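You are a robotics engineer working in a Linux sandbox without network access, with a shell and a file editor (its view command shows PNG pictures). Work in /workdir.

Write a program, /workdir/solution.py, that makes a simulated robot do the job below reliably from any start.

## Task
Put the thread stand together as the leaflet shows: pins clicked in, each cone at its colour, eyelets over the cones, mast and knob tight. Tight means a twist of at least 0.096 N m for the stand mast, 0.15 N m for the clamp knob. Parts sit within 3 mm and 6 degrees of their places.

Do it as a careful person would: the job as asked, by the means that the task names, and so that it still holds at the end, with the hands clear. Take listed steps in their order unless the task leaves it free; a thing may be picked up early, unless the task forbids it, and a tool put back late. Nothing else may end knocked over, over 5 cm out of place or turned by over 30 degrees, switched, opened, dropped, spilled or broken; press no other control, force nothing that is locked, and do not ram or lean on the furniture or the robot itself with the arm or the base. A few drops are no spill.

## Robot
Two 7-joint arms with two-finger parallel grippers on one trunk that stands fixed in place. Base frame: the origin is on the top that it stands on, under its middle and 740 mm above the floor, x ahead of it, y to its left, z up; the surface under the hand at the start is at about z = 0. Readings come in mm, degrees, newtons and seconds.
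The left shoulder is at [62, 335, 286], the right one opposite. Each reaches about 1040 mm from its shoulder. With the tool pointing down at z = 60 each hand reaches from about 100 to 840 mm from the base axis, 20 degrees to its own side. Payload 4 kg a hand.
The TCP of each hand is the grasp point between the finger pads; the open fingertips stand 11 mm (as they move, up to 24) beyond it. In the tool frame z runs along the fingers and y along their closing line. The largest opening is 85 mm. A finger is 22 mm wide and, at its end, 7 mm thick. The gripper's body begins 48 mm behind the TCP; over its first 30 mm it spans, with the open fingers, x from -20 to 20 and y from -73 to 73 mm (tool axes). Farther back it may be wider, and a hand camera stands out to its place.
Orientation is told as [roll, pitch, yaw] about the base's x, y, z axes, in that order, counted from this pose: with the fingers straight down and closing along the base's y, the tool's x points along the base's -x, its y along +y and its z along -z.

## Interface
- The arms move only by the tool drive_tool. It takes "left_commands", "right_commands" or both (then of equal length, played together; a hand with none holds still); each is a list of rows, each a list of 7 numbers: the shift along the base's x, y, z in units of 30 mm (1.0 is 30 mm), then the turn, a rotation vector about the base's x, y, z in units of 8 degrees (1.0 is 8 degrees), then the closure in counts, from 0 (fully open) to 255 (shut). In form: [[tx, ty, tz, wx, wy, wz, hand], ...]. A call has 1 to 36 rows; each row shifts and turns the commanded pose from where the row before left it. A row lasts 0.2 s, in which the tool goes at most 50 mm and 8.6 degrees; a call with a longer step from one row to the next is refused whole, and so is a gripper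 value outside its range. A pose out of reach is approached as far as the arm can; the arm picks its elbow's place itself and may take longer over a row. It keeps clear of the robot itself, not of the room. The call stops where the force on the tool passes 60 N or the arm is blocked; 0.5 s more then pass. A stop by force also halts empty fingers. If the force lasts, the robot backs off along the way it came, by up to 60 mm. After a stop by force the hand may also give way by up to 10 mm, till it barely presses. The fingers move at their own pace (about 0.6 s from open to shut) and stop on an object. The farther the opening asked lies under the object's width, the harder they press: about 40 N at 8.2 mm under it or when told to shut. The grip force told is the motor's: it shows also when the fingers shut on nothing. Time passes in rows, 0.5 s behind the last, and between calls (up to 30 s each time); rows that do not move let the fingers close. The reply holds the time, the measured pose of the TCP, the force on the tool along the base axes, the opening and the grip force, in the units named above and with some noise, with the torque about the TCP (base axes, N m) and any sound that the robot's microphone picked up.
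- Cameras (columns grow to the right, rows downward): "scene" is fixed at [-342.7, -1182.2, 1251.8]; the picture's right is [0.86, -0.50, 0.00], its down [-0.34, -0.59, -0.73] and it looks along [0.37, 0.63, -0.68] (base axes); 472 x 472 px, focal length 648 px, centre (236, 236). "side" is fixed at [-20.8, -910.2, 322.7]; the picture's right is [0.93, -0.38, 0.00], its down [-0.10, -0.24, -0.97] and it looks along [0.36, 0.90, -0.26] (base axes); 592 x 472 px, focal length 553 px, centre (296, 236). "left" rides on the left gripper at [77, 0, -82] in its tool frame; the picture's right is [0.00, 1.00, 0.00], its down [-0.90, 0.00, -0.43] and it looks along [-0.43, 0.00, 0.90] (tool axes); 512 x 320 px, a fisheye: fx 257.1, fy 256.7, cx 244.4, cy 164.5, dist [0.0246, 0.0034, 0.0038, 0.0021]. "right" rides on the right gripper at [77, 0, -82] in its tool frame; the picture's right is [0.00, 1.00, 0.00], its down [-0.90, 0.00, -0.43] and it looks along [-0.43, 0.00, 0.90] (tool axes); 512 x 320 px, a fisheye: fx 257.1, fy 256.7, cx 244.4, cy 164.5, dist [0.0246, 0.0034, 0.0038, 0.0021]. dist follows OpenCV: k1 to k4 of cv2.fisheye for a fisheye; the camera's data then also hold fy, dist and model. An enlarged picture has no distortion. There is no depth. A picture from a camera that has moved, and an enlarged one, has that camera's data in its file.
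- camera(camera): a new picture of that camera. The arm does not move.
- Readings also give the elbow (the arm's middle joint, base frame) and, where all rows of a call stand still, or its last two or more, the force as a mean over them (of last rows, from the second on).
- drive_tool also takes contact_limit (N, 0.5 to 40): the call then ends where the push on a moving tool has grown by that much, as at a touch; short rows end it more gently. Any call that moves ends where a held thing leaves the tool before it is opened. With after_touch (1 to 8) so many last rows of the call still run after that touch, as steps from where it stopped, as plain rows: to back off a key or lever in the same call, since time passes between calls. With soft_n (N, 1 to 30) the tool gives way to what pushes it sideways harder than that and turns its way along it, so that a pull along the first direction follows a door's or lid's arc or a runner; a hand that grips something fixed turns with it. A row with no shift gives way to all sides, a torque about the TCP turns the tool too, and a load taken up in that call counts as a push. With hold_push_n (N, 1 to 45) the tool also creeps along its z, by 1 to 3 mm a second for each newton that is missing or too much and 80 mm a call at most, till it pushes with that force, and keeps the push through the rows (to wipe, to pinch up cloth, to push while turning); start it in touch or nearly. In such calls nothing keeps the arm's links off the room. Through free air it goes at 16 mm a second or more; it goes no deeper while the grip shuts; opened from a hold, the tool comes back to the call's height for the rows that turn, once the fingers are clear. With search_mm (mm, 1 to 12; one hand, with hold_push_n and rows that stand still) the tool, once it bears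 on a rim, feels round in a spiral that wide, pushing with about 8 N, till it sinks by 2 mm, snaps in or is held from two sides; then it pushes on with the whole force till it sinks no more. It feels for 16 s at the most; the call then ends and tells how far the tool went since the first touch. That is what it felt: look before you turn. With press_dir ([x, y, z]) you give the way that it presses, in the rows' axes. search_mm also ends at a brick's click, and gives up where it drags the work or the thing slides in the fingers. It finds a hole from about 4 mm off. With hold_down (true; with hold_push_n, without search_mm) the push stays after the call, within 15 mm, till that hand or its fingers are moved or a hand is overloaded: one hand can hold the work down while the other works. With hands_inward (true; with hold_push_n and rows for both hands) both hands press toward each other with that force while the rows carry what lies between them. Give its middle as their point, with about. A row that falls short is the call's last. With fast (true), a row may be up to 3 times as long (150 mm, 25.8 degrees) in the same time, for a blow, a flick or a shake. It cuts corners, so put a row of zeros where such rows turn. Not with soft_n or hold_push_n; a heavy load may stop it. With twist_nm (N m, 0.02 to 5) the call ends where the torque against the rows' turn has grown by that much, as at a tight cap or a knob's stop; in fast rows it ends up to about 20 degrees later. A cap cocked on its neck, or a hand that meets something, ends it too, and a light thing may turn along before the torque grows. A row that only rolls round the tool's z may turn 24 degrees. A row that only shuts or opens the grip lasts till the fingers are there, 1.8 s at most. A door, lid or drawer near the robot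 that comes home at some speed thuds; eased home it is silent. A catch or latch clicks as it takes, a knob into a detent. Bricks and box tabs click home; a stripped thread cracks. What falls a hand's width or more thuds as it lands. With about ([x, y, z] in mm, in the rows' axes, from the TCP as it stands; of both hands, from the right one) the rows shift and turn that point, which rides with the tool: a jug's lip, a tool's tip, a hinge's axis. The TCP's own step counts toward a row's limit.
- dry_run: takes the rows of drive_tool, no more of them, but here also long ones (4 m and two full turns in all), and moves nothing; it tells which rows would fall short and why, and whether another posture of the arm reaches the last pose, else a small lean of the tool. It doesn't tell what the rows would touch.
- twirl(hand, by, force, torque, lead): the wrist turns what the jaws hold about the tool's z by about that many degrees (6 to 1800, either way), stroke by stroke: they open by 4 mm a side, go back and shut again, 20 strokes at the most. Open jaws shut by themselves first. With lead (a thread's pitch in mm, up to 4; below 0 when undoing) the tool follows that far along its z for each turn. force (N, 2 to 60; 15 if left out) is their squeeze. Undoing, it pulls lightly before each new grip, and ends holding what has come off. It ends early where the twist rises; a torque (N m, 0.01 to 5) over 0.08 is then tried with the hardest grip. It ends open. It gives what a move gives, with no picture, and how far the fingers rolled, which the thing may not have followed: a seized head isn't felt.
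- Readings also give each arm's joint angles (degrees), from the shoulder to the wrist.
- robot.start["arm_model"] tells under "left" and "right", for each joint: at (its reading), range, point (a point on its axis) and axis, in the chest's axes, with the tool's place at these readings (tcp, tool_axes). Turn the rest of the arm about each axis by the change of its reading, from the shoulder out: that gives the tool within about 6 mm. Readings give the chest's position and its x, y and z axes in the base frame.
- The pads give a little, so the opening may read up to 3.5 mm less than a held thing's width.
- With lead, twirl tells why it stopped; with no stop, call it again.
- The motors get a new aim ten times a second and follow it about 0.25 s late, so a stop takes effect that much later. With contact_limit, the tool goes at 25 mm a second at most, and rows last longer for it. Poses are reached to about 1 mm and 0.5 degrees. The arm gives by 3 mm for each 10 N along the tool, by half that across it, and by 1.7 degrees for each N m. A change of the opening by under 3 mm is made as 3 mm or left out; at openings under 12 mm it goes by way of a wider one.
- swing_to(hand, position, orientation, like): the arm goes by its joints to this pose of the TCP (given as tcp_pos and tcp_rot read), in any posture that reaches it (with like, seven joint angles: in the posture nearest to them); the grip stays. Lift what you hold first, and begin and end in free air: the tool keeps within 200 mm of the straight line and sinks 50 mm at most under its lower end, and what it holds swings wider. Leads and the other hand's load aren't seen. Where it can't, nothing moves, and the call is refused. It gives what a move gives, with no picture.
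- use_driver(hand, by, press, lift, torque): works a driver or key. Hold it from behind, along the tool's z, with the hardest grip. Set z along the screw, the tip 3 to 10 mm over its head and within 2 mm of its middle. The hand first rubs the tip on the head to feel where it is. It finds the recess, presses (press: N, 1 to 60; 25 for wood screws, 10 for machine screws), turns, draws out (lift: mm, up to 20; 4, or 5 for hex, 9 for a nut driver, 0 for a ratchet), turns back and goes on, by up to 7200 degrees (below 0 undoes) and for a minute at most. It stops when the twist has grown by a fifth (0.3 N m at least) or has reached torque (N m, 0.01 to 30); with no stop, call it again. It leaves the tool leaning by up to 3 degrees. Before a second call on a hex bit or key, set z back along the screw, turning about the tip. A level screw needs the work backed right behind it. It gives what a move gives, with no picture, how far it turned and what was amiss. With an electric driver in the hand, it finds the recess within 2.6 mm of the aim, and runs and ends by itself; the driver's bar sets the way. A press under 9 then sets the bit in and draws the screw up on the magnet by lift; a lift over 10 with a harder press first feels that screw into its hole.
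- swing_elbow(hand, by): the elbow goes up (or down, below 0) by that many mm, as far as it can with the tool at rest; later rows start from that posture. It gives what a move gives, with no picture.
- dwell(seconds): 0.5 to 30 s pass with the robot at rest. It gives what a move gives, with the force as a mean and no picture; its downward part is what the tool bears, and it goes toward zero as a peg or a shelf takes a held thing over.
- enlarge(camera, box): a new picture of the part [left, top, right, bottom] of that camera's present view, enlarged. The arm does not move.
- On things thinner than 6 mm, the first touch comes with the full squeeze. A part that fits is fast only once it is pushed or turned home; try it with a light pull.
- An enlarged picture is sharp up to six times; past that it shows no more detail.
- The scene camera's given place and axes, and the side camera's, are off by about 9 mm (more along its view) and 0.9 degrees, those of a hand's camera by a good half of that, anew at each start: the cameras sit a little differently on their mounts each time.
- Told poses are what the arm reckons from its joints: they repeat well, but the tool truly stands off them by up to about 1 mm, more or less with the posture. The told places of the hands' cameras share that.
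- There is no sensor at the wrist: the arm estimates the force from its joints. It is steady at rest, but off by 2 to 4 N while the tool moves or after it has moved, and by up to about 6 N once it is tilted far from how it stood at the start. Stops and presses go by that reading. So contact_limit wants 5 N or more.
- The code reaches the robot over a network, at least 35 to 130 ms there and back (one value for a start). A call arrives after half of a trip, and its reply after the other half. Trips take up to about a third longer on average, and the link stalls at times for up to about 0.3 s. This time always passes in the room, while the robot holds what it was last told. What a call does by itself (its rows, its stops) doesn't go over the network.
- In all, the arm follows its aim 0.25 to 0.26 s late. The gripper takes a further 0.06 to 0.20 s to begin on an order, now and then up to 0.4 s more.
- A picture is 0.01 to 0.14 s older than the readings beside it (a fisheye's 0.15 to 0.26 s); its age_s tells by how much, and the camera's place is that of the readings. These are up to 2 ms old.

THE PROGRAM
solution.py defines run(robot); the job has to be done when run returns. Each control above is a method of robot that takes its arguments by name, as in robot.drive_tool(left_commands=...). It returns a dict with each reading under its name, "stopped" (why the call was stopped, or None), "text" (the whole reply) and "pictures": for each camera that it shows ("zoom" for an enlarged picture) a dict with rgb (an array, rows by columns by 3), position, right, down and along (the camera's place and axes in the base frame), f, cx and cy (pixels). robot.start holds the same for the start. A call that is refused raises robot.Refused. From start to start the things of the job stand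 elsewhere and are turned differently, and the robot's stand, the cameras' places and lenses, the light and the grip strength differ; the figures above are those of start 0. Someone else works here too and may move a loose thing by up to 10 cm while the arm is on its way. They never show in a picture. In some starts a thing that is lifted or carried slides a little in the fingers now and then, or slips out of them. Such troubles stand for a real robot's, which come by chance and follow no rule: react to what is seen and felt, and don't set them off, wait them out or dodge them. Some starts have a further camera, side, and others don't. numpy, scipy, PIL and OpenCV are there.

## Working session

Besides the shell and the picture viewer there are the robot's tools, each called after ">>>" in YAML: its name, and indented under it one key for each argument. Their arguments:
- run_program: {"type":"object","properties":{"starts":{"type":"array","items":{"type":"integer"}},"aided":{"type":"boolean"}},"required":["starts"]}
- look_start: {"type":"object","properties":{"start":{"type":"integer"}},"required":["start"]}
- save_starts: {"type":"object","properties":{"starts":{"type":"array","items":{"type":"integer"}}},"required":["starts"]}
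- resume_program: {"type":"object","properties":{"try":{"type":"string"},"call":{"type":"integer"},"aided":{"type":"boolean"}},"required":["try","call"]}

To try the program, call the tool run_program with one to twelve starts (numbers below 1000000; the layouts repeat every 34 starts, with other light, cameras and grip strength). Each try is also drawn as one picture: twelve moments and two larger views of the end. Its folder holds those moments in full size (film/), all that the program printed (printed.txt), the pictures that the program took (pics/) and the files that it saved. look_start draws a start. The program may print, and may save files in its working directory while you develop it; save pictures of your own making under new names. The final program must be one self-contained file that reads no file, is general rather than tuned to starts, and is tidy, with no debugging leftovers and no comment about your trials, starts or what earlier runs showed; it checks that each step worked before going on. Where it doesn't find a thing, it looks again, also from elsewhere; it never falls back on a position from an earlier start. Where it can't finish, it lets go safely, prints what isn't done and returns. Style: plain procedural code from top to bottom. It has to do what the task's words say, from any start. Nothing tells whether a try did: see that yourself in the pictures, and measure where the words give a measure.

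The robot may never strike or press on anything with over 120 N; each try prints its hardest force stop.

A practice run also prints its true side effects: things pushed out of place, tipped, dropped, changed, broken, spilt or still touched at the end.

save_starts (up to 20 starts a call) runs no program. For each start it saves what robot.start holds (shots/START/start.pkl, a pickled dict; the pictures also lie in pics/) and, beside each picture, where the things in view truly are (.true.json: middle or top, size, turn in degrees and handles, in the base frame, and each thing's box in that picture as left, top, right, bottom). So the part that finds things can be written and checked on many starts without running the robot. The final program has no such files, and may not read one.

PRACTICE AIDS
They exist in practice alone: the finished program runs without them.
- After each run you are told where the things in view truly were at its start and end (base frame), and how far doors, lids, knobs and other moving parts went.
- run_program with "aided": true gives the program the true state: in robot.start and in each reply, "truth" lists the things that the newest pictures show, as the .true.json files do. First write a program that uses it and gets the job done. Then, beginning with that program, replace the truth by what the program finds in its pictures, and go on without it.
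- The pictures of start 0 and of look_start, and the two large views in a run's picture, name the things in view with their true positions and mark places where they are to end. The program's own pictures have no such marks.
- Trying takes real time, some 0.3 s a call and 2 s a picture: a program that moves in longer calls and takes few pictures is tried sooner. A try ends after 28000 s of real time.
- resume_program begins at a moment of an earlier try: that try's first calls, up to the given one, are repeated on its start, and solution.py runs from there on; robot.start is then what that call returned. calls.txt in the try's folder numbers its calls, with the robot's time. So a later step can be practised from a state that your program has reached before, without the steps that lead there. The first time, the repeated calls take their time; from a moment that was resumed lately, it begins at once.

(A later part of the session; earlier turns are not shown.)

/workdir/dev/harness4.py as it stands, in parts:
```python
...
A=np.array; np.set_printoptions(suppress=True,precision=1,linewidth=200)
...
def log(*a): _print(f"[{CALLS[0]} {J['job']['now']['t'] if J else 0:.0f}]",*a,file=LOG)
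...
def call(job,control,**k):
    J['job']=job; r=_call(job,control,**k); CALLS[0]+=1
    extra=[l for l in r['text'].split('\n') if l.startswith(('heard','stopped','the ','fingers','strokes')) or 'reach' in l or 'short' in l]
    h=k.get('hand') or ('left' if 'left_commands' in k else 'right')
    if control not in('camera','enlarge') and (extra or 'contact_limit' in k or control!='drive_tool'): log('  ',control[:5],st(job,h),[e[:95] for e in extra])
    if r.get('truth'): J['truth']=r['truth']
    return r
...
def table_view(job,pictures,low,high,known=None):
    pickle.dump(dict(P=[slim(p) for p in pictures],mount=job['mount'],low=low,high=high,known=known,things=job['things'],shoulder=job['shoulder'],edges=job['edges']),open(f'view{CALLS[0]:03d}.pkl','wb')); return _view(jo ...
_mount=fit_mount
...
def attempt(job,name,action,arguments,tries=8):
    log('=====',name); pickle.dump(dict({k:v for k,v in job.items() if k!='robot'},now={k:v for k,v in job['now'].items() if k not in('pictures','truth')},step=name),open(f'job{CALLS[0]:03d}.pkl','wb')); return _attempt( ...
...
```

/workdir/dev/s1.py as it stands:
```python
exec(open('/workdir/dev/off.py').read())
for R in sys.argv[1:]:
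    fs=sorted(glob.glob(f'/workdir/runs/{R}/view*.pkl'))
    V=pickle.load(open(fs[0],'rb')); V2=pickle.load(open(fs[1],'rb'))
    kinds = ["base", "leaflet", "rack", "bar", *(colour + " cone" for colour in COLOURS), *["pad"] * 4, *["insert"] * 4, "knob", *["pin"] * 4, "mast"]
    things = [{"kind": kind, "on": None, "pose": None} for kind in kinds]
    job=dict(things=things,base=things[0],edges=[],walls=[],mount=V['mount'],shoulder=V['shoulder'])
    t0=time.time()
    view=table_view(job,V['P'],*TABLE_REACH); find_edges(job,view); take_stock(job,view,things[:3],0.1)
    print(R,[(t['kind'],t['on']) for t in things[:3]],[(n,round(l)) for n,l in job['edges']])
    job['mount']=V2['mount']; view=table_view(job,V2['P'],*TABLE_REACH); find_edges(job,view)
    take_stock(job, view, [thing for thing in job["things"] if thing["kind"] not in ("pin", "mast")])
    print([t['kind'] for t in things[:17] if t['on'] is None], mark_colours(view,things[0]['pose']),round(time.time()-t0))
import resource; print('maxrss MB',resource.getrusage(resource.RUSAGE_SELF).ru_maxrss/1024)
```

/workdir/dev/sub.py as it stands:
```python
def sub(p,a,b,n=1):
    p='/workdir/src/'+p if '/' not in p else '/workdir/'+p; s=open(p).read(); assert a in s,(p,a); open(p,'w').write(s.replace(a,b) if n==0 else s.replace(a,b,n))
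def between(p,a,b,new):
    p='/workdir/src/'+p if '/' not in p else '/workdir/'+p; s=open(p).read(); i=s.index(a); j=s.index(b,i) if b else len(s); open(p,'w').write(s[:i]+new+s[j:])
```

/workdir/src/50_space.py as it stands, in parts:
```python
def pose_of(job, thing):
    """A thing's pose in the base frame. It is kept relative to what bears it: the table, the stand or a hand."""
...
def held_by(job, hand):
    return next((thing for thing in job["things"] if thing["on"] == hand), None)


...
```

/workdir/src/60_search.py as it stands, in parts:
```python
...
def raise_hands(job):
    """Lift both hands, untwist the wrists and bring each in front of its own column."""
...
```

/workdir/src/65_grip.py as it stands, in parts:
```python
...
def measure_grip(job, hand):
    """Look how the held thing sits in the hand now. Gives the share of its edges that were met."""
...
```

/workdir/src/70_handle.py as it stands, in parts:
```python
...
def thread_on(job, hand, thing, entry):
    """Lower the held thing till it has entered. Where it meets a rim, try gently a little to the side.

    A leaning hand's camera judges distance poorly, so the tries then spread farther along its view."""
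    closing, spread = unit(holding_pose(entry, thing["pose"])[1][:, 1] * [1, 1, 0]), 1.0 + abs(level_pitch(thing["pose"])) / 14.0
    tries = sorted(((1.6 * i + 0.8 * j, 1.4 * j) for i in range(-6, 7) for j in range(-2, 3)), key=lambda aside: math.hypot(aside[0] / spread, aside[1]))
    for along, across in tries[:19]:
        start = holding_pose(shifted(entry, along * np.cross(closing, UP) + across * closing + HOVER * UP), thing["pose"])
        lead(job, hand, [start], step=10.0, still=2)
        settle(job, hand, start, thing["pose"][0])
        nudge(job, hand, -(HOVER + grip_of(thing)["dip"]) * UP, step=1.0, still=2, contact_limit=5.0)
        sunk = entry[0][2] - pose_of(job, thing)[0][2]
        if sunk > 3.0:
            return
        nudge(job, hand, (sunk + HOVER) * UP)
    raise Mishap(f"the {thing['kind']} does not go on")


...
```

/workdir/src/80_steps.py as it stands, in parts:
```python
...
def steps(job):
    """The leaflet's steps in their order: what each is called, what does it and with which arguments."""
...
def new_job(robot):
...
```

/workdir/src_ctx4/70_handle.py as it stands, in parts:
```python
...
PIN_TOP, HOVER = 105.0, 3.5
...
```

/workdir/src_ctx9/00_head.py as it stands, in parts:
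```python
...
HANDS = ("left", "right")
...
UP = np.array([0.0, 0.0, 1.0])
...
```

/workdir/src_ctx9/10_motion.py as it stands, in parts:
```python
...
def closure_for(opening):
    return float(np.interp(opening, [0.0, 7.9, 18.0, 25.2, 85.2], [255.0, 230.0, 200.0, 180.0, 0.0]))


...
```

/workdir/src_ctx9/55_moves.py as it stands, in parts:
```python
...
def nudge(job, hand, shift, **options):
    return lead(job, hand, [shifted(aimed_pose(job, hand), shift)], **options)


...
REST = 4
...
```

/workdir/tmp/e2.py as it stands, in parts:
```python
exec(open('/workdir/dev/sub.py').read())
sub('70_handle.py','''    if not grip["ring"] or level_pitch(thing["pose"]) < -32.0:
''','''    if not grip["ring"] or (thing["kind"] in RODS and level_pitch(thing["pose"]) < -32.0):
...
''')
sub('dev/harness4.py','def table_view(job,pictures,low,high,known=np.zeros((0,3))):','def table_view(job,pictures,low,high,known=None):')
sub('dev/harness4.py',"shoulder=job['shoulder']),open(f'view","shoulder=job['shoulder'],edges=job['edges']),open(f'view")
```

View /workdir/runs/037_start107/film.png

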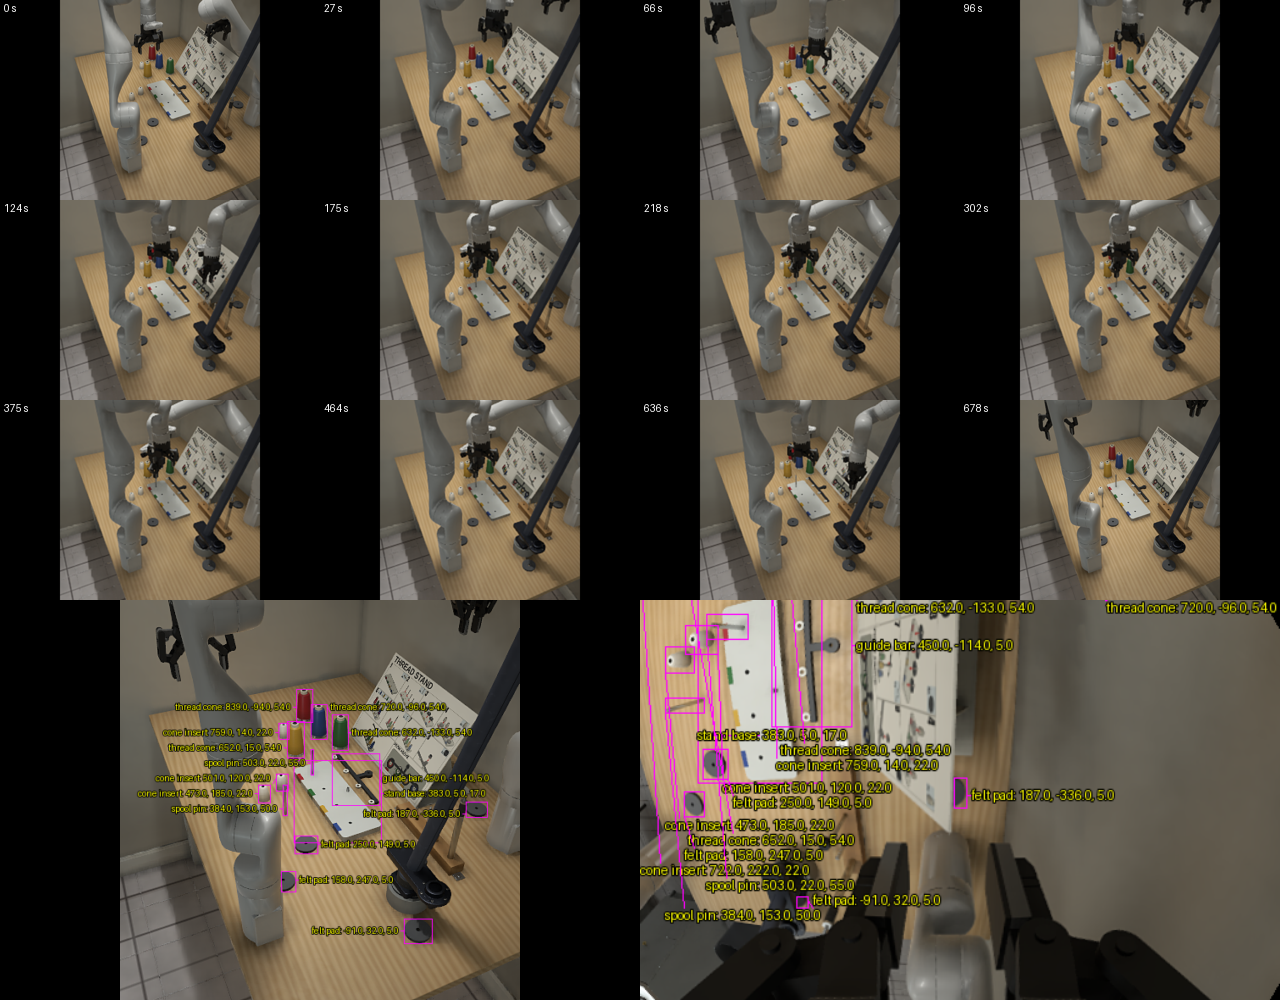

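```bash
cd /workdir && python3 - <<'EOF'
exec(open('/workdir/dev/sub.py').read())
sub('70_handle.py','''    for along, across in tries[:19]:
''','''    for count, (along, across) in enumerate(tries[:1] + tries[:19]):
''')
sub('70_handle.py','''        nudge(job, hand, (sunk + HOVER) * UP)
    raise''','''        nudge(job, hand, (sunk + HOVER + 16.0 * (count % 5 == 0)) * UP, step=8.0, still=REST * (count % 5 == 0))
        if count % 5 == 0:
            measure_grip(job, hand)
    raise''')
sub('70_handle.py','''    """Lower the held thing till it has entered. Where it meets a rim, try gently a little to the side.
''','''    """Lower the held thing till it has entered. Where it meets a rim, look at the grip again and try gently to the side.
''')
sub('dev/harness4.py',"[e[:95] for e in extra]","[e[:135] for e in extra]")
EOF
cat > dev/x11.py <<'EOF'


RNG=[None]; FUSE={}; _call2=call; _pick2=pick; _thread=thread_on; _tpad=thread_pad; PLAN={}
def pick(job,hand,thing,poses):
    k=thing['kind'].split()[-1]; FUSE.clear()
    if not thing.get('taken'):
        PLAN[k]=PLAN.get(k,-1)-1
        if PLAN[k]==0: FUSE[hand]=RNG[0].uniform(30,560)
    _pick2(job,hand,thing,poses)
def thread_on(*a): FUSE.clear(); return _thread(*a)
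def thread_pad(*a): FUSE.clear(); return _tpad(*a)
def call(job,control,**k):
    for hand in HANDS:
        t=held_by(job,hand); key=hand+'_commands'
        if control=='drive_tool' and key in k and t and hand in FUSE:
            run=np.cumsum(np.linalg.norm(A(k[key])[:,:3],axis=1)*30)
            if run[-1]<FUSE[hand]: FUSE[hand]-=run[-1]; break
            n=min(int(np.argmax(run>=FUSE.pop(hand))),28); keep=job['closure'][hand]; wide=closure_for(job['now'][hand+'_opening']+(20 if t['kind']=='pad' else 10))
            rows=[list(r) for r in k[key][:n+3]]+[[0.]*6+[keep] for _ in range(3)]
            for r in rows[max(n-1,0):]: r[6]=wide
            _call2(job,control,**{key:rows}); _call2(job,control,**{key:[[0.]*6+[wide]]*2}); r=_call2(job,control,**{key:[[0.]*6+[keep]]*4})
            log('DROP',t['kind'],pose_of(job,t)[0]); r=dict(r,stopped='the held thing left the tool'); return r
    return _call2(job,control,**k)
def dev_run(robot):
    RNG[0]=r=np.random.default_rng(int(abs(robot.start['left_tcp_pos'][0])*10)+SEED)
    PLAN.update({k:int(r.integers(1,n+1)) if r.random()<p else -1 for k,n,p in (('pin',4,1),('pad',4,.5),('insert',4,.7),('cone',4,.7),('mast',1,.7),('bar',1,.7),('knob',1,.7))})
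    for k in PLAN: PLAN[k]+=0
    job=new_job(robot); raise_hands(job); any(attempt(job,'look',survey,[v],1) for v in range(3)); bad=[]
    for w in steps(job):
        x=w[2][-1][0]
        if x in bad: continue
        if not attempt(job,*w,5):
            MISH.insert(0,'FAILED '+w[0]); log('FAILED',w[0]); bad.append(x)
            for h in HANDS: attempt(job,'clear',park,[h],2)
    for h in HANDS: attempt(job,'clear',park,[h],3)
    MISH[:]=[m for m in MISH if m.startswith('FAILED')]
    import resource; log('maxrss',resource.getrusage(resource.RUSAGE_SELF).ru_maxrss//1024)
SEED=0
EOF
sed -i 's/known=known,things/known=None,things/' dev/harness4.py
python3 dev/s1.py 037_start100 037_start107 037_start111 037_start103 | cut -c1-120 | grep -v "^037"; ./build.sh dev/harness4.py dev/x11.py
```

```text
[] ('red', 'green', 'yellow', 'blue') 20
['pad', 'pad'] ('red', 'green', 'yellow', 'blue') 22
[] ('red', 'green', 'yellow', 'blue') 21
[] ('red', 'green', 'yellow', 'blue') 22
maxrss MB 364.34375
2032 solution.py
```

```bash
cd /workdir && wc -l src/* && cat build.sh && cat dev/x11.py
```

```text
   14 src/00_head.py
  116 src/10_motion.py
   52 src/20_camera.py
  186 src/30_fit.py
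  112 src/35_shapes.py
   31 src/40_calibrate.py
  184 src/45_table.py
  188 src/50_space.py
   95 src/55_moves.py
  257 src/60_search.py
   59 src/65_grip.py
  132 src/68_plan.py
  178 src/70_handle.py
  285 src/80_steps.py
 1889 total
#!/bin/bash
# build.sh [dev extra files...]: without arguments the final program
cd /workdir; cat src/*.py "$@" > solution.py; python3 -m py_compile solution.py && wc -l solution.py


RNG=[None]; FUSE={}; _call2=call; _pick2=pick; _thread=thread_on; _tpad=thread_pad; PLAN={}
def pick(job,hand,thing,poses):
    k=thing['kind'].split()[-1]; FUSE.clear()
    if not thing.get('taken'):
        PLAN[k]=PLAN.get(k,-1)-1
        if PLAN[k]==0: FUSE[hand]=RNG[0].uniform(30,560)
    _pick2(job,hand,thing,poses)
def thread_on(*a): FUSE.clear(); return _thread(*a)
def thread_pad(*a): FUSE.clear(); return _tpad(*a)
def call(job,control,**k):
    for hand in HANDS:
        t=held_by(job,hand); key=hand+'_commands'
        if control=='drive_tool' and key in k and t and hand in FUSE:
            run=np.cumsum(np.linalg.norm(A(k[key])[:,:3],axis=1)*30)
            if run[-1]<FUSE[hand]: FUSE[hand]-=run[-1]; break
            n=min(int(np.argmax(run>=FUSE.pop(hand))),28); keep=job['closure'][hand]; wide=closure_for(job['now'][hand+'_opening']+(20 if t['kind']=='pad' else 10))
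            rows=[list(r) for r in k[key][:n+3]]+[[0.]*6+[keep] for _ in range(3)]
            for r in rows[max(n-1,0):]: r[6]=wide
            _call2(job,control,**{key:rows}); _call2(job,control,**{key:[[0.]*6+[wide]]*2}); r=_call2(job,control,**{key:[[0.]*6+[keep]]*4})
            log('DROP',t['kind'],pose_of(job,t)[0]); r=dict(r,stopped='the held thing left the tool'); return r
    return _call2(job,control,**k)
def dev_run(robot):
    RNG[0]=r=np.random.default_rng(int(abs(robot.start['left_tcp_pos'][0])*10)+SEED)
    PLAN.update({k:int(r.integers(1,n+1)) if r.random()<p else -1 for k,n,p in (('pin',4,1),('pad',4,.5),('insert',4,.7),('cone',4,.7),('mast',1,.7),('bar',1,.7),('knob',1,.7))})
    for k in PLAN: PLAN[k]+=0
    job=new_job(robot); raise_hands(job); any(attempt(job,'look',survey,[v],1) for v in range(3)); bad=[]
    for w in steps(job):
        x=w[2][-1][0]
        if x in bad: continue
        if not attempt(job,*w,5):
            MISH.insert(0,'FAILED '+w[0]); log('FAILED',w[0]); bad.append(x)
            for h in HANDS: attempt(job,'clear',park,[h],2)
    for h in HANDS: attempt(job,'clear',park,[h],3)
    MISH[:]=[m for m in MISH if m.startswith('FAILED')]
    import resource; log('maxrss',resource.getrusage(resource.RUSAGE_SELF).ru_maxrss//1024)
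SEED=0
```

```bash
cd /workdir && cat src/00_head.py src/10_motion.py src/20_camera.py src/30_fit.py
```

```text
import contextlib
import itertools
import math

import cv2
import numpy as np
from scipy.optimize import least_squares
from scipy.spatial import cKDTree
from scipy.spatial.transform import Rotation

HANDS = ("left", "right")
DOWN = np.diag([-1.0, 1.0, -1.0])
UP = np.array([0.0, 0.0, 1.0])
UPPER_ARM, FOREARM, WRIST = 421.0, 314.0, 309.5


class Mishap(Exception):
    """A step did not go as planned."""


def unit(v):
    return v / np.linalg.norm(v, axis=-1, keepdims=True)


def wrap(angle):
    return (angle + 180.0) % 360.0 - 180.0


def heading(v):
    return math.degrees(math.atan2(v[1], v[0]))


def turn(vector):
    """Rotation matrix of a rotation vector given in degrees."""
    return cv2.Rodrigues(np.radians(np.asarray(vector, float)))[0]


def upright(x, y, z=0.0, yaw=0.0):
    """A pose: a place and the axes there."""
    return np.array([x, y, z], float), turn([0, 0, yaw])


def into(pose, points):
    return (points - pose[0]) @ pose[1]


def out_of(pose, points):
    return points @ pose[1].T + pose[0]


def joined(outer, inner):
    return out_of(outer, inner[0]), outer[1] @ inner[1]


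def relative(outer, pose):
    return into(outer, pose[0]), outer[1].T @ pose[1]


def shifted(pose, shift):
    return pose[0] + shift, pose[1]


def tool_axes(yaw, pitch=0.0, roll=0.0):
    return turn([0, 0, yaw]) @ turn([0, pitch, 0]) @ turn([roll, 0, 0]) @ DOWN


def tool_angles(axes):
    """Yaw, pitch and roll of the tool's axes."""
    axes = axes @ DOWN
    return heading(axes[:, 0]), -math.degrees(math.asin(np.clip(axes[2, 0], -1, 1))), heading(axes[2, :0:-1])


def call(job, control, **arguments):
    try:
        reply = getattr(job["robot"], control)(**arguments)
    except job["robot"].Refused as refusal:
        raise Mishap(f"{control} was refused: {refusal}") from refusal
    if "left_tcp_pos" in reply:
        job["now"] = reply
    job["heard"] += " ".join(line for line in reply["text"].splitlines() if line.startswith("heard"))
    return reply


def tool_pose(job, hand):
    roll, pitch, yaw = job["now"][hand + "_tcp_rot"]
    return np.array(job["now"][hand + "_tcp_pos"], float), tool_axes(yaw, pitch, roll)


def aimed_pose(job, hand):
    """Where the next rows start from: the last pose asked for, or after a stop the measured one."""
    return job["aim"][hand] or tool_pose(job, hand)


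def rows_for(job, hand, poses, step=40.0):
    """Rows that lead the tool through the poses in straight pieces."""
    rows = []
    for (place, axes), (next_place, next_axes) in zip([aimed_pose(job, hand), *poses], poses):
        shift = next_place - place
        twist = Rotation.from_matrix(next_axes @ axes.T).as_rotvec(degrees=True)
        count = max(1, math.ceil(max(np.linalg.norm(shift) / step, np.linalg.norm(twist) / 8.0)))
        rows += [[*(shift / 30.0 / count).tolist(), *(twist / 8.0 / count).tolist(), job["closure"][hand]]] * count
    return rows


def drive(job, hand, poses, still=0, step=40.0, **options):
    """Lead the tool through the poses, then stand for some rows."""
    rows = rows_for(job, hand, poses, step) + [[0.0] * 6 + [job["closure"][hand]]] * still
    goal = poses[-1] if poses else aimed_pose(job, hand)
    for first in range(0, len(rows), 36):
        reply = call(job, "drive_tool", **{hand + "_commands": rows[first:first + 36]}, **options)
        if reply["stopped"] or "out of reach" in reply["text"]:
            break
    job["aim"][hand] = None if reply["stopped"] or "out of reach" in reply["text"] else goal
    return reply


def within_reach(job, hand, poses):
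    """Whether the robot itself expects to get through the poses."""
    rows = np.array(rows_for(job, hand, poses))
    rows = [[*part[:, :6].sum(axis=0).tolist(), job["closure"][hand]] for part in np.array_split(rows, min(len(rows), 36))]
    return f"{hand} hand would fall short" not in call(job, "dry_run", **{hand + "_commands": rows})


def closure_for(opening):
    return float(np.interp(opening, [0.0, 7.9, 18.0, 25.2, 85.2], [255.0, 230.0, 200.0, 180.0, 0.0]))


def set_opening(job, hand, opening):
    job["closure"][hand] = closure_for(opening)
    return drive(job, hand, [], still=4)


def told_place(picture):
    return np.array(picture["position"], float), np.stack([picture["right"], picture["down"], picture["along"]], axis=1)


def camera_of(picture, mount):
    """The picture's camera, corrected by how it truly sits on its mount."""
    axes = told_place(picture)[1]
    return {"place": picture["position"] + axes @ mount[:3], "axes": axes @ turn(mount[3:]),
            "focus": np.array([picture["f"], picture.get("fy", picture["f"])]),
            "centre": np.array([picture["cx"], picture["cy"]]) - 0.5, "dist": picture.get("dist")}


def project(camera, points):
    seen = (points - camera["place"]) @ camera["axes"]
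    if camera["dist"] is None:
        scale = 1.0 / np.maximum(seen[..., 2], 1e-6)
    else:
        aside = np.maximum(np.hypot(seen[..., 0], seen[..., 1]), 1e-9)
        angle = np.minimum(np.arctan2(aside, seen[..., 2]), 1.6)
        scale = angle * np.polyval([*camera["dist"][::-1], 1.0], angle ** 2) / aside
    return seen[..., :2] * scale[..., None] * camera["focus"] + camera["centre"]


def hand_camera(job, hand, pose=None):
    """The hand's camera with the tool at a pose, or where it is now, without taking a picture."""
    pose = pose or tool_pose(job, hand)
    picture = job["lens"][hand]
    camera = camera_of(picture, job["mount"][hand])
    return dict(camera, place=out_of(pose, into(picture["tool"], camera["place"])),
                axes=pose[1] @ picture["tool"][1].T @ camera["axes"])


def take_picture(job, hand, points=None, margin=0.0):
    """A picture from the resting hand: its whole view, or enlarged to show the points with a margin in mm.

    The camera's place is reckoned from the tool's readings, so that what it measures agrees with them."""
    if points is None:
        picture = call(job, "camera", camera=hand)["pictures"][hand]
    else:
        camera = hand_camera(job, hand)
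        points = np.atleast_2d(points)
        pixels = project(camera, points)
        reach = margin * camera["focus"][0] / np.linalg.norm(points - camera["place"], axis=1)[:, None]
        low = np.clip((pixels - reach).min(axis=0), [30, 0], [420, 280])
        high = np.clip((pixels + reach).max(axis=0), low + 40, [460, 320])
        picture = call(job, "enlarge", camera=hand, box=[int(v) for v in (*low, *high)])["pictures"]["zoom"]
    picture = dict(picture, hand=hand, tool=tool_pose(job, hand), opening=job["now"][hand + "_opening"])
    lens = job["lens"].setdefault(hand, picture)
    place, axes = joined(picture["tool"], relative(lens["tool"], told_place(lens)))
    return dict(picture, position=place, right=axes[:, 0], down=axes[:, 1], along=axes[:, 2])


def circle(centre, radius, count=48, start=0.0, span=360.0):
    """Points and tangents of a level circle or arc."""
    angle = np.radians(start + span * (np.arange(count) + 0.5) / count)
    outward = np.stack([np.cos(angle), np.sin(angle), 0 * angle], axis=1)
    return np.hstack([np.asarray(centre, float) + radius * outward, np.cross(UP, outward)])


def line(start, end, spacing):
    start, end = np.array(start, float), np.array(end, float)
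    count = max(1, round(np.linalg.norm(end - start) / spacing))
    points = start + (end - start) * (np.arange(count)[:, None] + 0.5) / count
    return np.hstack([points, np.tile(unit(end - start), (count, 1))])


def hidden_by_part(profile, points, eye, margin):
    """Which points (in the part's frame) lie behind a turned part as seen from the eye."""
    radii, heights = np.array(profile, float).T
    levels = np.linspace(heights[0] + 0.2, heights[-1] - 0.2, 50)
    rays = eye - points
    share = (levels - points[:, 2:]) / np.where(np.abs(rays[:, 2:]) < 1e-6, 1e-6, rays[:, 2:])
    aside = np.linalg.norm(points[:, None, :2] + share[..., None] * rays[:, None, :2], axis=2)
    return ((share > 0) & (share < 1) & (aside < np.interp(levels, heights, radii) + margin)).any(axis=1)


def hidden_by_box(low, high, points, eye):
    rays = np.where(np.abs(eye - points) < 1e-6, 1e-6, eye - points)
    a, b = (np.array(low) - points) / rays, (np.array(high) - points) / rays
    return np.maximum(np.minimum(a, b).max(axis=1), 0.0) < np.minimum(np.maximum(a, b).min(axis=1), 1.0)


def fingertip(opening):
    """How far the fingertips stand beyond the TCP at an opening."""
    return math.sqrt(57.5 ** 2 - (opening / 2.0 - 5.5) ** 2) - 33.0


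def gripper_boxes(opening):
    """The fingers, their links and the body as boxes in the tool's frame."""
    half, tip = min(opening, 85.0) / 2.0, fingertip(min(opening, 85.0))
    fingers = [([-11, half, tip - 40], [11, half + 13.5, tip]), ([-19, half + 2, -66], [19, half + 34, tip - 40]),
               ([-19, 20, -92], [19, 66 + half / 4.5, -62])]
    fingers = [box for low, high in fingers for box in ((low, high), ([low[0], -high[1], low[2]], [high[0], -low[1], high[2]]))]
    return np.array(fingers + [([-20, -42, -100], [20, 42, -48])], float)


def hidden_by_fingers(picture, points, eye):
    points, eye = into(picture["tool"], points), into(picture["tool"], eye)
    return np.any([hidden_by_box(low - [1.5, 0.8, 1.5], high + [1.5, 0.8, 1.5], points, eye)
                   for low, high in gripper_boxes(picture["opening"])], axis=0)


def turned_outline(shape, eye):
    """Edges that a turned part shows to an eye, both in the part's frame: its silhouette and its rings."""
    profile = np.array([(0.0, shape["profile"][0][1]), *shape["profile"], (0.0, shape["profile"][-1][1])], float)
    steps = np.diff(profile, axis=0)
    normals = unit(np.stack([steps[:, 1], -steps[:, 0]], axis=1))
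    limit = (normals[:, 0] * profile[:-1, 0] + normals[:, 1] * (profile[:-1, 1] - eye[2]))
    lean = normals[:, 0] * math.hypot(eye[0], eye[1])
    edges = [circle([0, 0, z], r) for r, z in shape["rings"]]
    for k in range(1, len(steps)):
        if tuple(profile[k]) not in shape["rings"]:
            rim = circle([0, 0, profile[k, 1]], profile[k, 0], 64)
            toward = np.cos(np.arctan2(rim[:, 1], rim[:, 0]) - math.atan2(eye[1], eye[0]))
            edges.append(rim[(lean[k - 1] * toward > limit[k - 1]) != (lean[k] * toward > limit[k])])
        if abs(limit[k]) < abs(lean[k]):
            for side in (-1, 1):
                outward = turn([0, 0, heading(eye) + side * math.degrees(math.acos(limit[k] / lean[k]))])[:, 0]
                edges.append(line(*[r * outward + z * UP for r, z in profile[k:k + 2]], 2.0))
    edges = np.vstack(edges)
    return edges[~hidden_by_part(shape["profile"], edges[:, :3], eye, -0.25)]


def visible_edges(picture, camera, shape, pose, screens):
    """The shape's edges (in its own frame) that show in the picture; screens are other turned parts."""
    edges = shape["edges"] if "edges" in shape else turned_outline(shape, into(pose, camera["place"]))
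    for kind, foot in shape.get("bears", ()):
        edges = np.vstack([edges, turned_outline(SHAPES[kind], into(pose, camera["place"]) - foot)[::2] + [*foot, 0, 0, 0]])
    points = out_of(pose, edges[:, :3])
    pixels = project(camera, points)
    keep = (pixels > 6).all(axis=1) & (pixels < np.array(picture["rgb"].shape[1::-1]) - 7).all(axis=1)
    keep &= ~hidden_by_fingers(picture, points, camera["place"])
    for other, where in screens:
        keep &= ~hidden_by_part(other["profile"], into(where, points), into(where, camera["place"]), 1.5)
    return edges[keep]


def edge_pixels(camera, edges, pose):
    pixels = project(camera, out_of(pose, edges[:, :3]))
    along = unit(project(camera, out_of(pose, edges[:, :3] + 0.1 * edges[:, 3:])) - pixels + 1e-9)
    return pixels, along[:, ::-1] * [1, -1]


def sample(image, pixels):
    flat = pixels.reshape(-1, pixels.shape[-2], 2).astype(np.float32)
    values = [cv2.remap(image, flat[k:k + 30000], None, cv2.INTER_LINEAR, borderMode=cv2.BORDER_REPLICATE)
              for k in range(0, len(flat), 30000)]
    return np.concatenate(values).reshape(pixels.shape[:-1] + image.shape[2:])


def slopes(picture, blur):
    """Slopes of brightness and two colour differences along the picture's axes, relative to the brightness."""
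    blur, known = round(2.0 * blur) / 2.0, picture.setdefault("slopes", {})
    if blur not in known:
        if len(known) > 1:
            known.clear()
        rgb = cv2.GaussianBlur(picture["rgb"].astype(np.float32), (0, 0), blur)
        mixed = rgb @ np.float32([[0.33, -1.0, -0.5], [0.34, 0.0, 1.0], [0.33, 1.0, -0.5]])
        level = cv2.blur(cv2.blur(mixed[..., 0], (61, 61)), (61, 61))[..., None] + 15.0
        known[blur] = [cv2.Sobel(mixed, cv2.CV_32F, dx, 1 - dx) * (blur / 3.2) / level for dx in (1, 0)]
    return known[blur]


def contrast(slope, pixels, normals):
    """Size of the step across the normals at the pixels."""
    return np.linalg.norm(sample(slope[0], pixels) * normals[..., :1] + sample(slope[1], pixels) * normals[..., 1:], axis=-1)


def nearest_edges(slope, pixels, normals, reach):
    """Offset along each normal to the best edge within reach, and that edge's contrast."""
    offsets = np.linspace(-reach, reach, int(4 * reach) + 1)
    across = pixels[:, None] + offsets[:, None] * normals[:, None]
    strength = np.mean([contrast(slope, across + k * normals[:, None, ::-1] * [1, -1], normals[:, None])
                        for k in (-1.5, 0.0, 1.5)], axis=0)
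    peak = (strength[:, 1:-1] >= strength[:, :-2]) & (strength[:, 1:-1] >= strength[:, 2:])
    best = 1 + (np.sqrt(strength[:, 1:-1]) * peak * np.exp(-(offsets[1:-1] / reach) ** 2)).argmax(axis=1)
    before, at, after = (strength[np.arange(len(best)), best + k] for k in (-1, 0, 1))
    fine = np.clip(0.5 * (before - after) / np.minimum(before - 2 * at + after, -1e-9), -0.5, 0.5)
    return offsets[best] + fine * (offsets[1] - offsets[0]), at * peak.any(axis=1)


def nudged(pose, change):
    """The pose shifted by change[:3], turned about its origin by change[3:6] and stretched along its y by change[6:] per cent."""
    return pose[0] + change[:3], turn(change[3:6]) @ pose[1] * [1.0, 1.0 + change[6:].sum() / 100.0, 1.0]


def about(axis, point, pose):
    """The freedom of a pose to turn round an axis through a point."""
    return np.r_[np.radians(np.cross(axis, pose[0] - point)), axis]


def search_pose(job, pictures, shape, pose, freedoms, grids, screens=()):
    """The pose on a grid of changes along the freedoms at which the shape's edges show best."""
    changes = np.stack(np.meshgrid(*grids), axis=-1).reshape(-1, len(grids)) @ freedoms
    turns = Rotation.from_rotvec(changes[:, 3:], degrees=True).as_matrix()
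    score = np.zeros(len(changes))
    for picture in pictures:
        camera = camera_of(picture, job["mount"][picture["hand"]])
        edges = visible_edges(picture, camera, shape, pose, screens)
        edges = edges[::1 + len(edges) // 250]
        if len(edges) < 8:
            continue
        scale = camera["focus"][0] / np.linalg.norm(pose[0] - camera["place"])
        slope = slopes(picture, max(1.0, 0.4 * scale * (grids[0][1] - grids[0][0])))
        points = (edges[:, :3] @ pose[1].T) @ turns.transpose(0, 2, 1) + (pose[0] + changes[:, None, :3])
        strength = contrast(slope, project(camera, points), edge_pixels(camera, edges, pose)[1])
        score += np.tanh(strength / 0.15).sum(axis=1)
    return nudged(pose, changes[score.argmax()])


def refine_pose(job, pictures, shape, pose, freedoms, screens=(), reach=2.0):
    """Fit the shape's edges to the pictures. Gives the pose and the share of the edges that were met."""
    views = [(p, camera_of(p, job["mount"][p["hand"]]), slopes(p, 1.0)) for p in pictures]
    share = 0.0
    for narrowing in (1.0, 0.7, 0.5, 0.35, 0.25, 0.25):
        rows, misses, weights, met = [], [], [], []
        for picture, camera, slope in views:
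            edges = visible_edges(picture, camera, shape, pose, screens)
            if len(edges) < 8:
                continue
            pixels, normals = edge_pixels(camera, edges, pose)
            scale = camera["focus"][0] / np.linalg.norm(pose[0] - camera["place"])
            window = max(2.5, reach * narrowing * scale)
            offset, strength = nearest_edges(slope, pixels, normals, window)
            moved = [project(camera, out_of(nudged(pose, 0.1 * way), edges[:, :3])) - pixels for way in freedoms]
            rows.append(10.0 * (np.array(moved) * normals).sum(axis=2).T)
            misses.append(offset)
            weights.append(np.tanh(strength / 0.1) ** 2 / (1.0 + (offset / (0.4 * window)) ** 2))
            met.append((np.abs(offset) < max(1.2, 0.3 * scale)) & (strength > 0.04))
        if not rows:
            return pose, 0.0
        rows, misses, weights = np.vstack(rows), np.concatenate(misses), np.concatenate(weights)
        weighted = rows.T * weights
        step = np.linalg.solve(weighted @ rows + 0.5 * np.eye(len(freedoms)), weighted @ misses)
        pose, share = nudged(pose, step @ freedoms), float(np.concatenate(met).mean())
    return pose, share
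```

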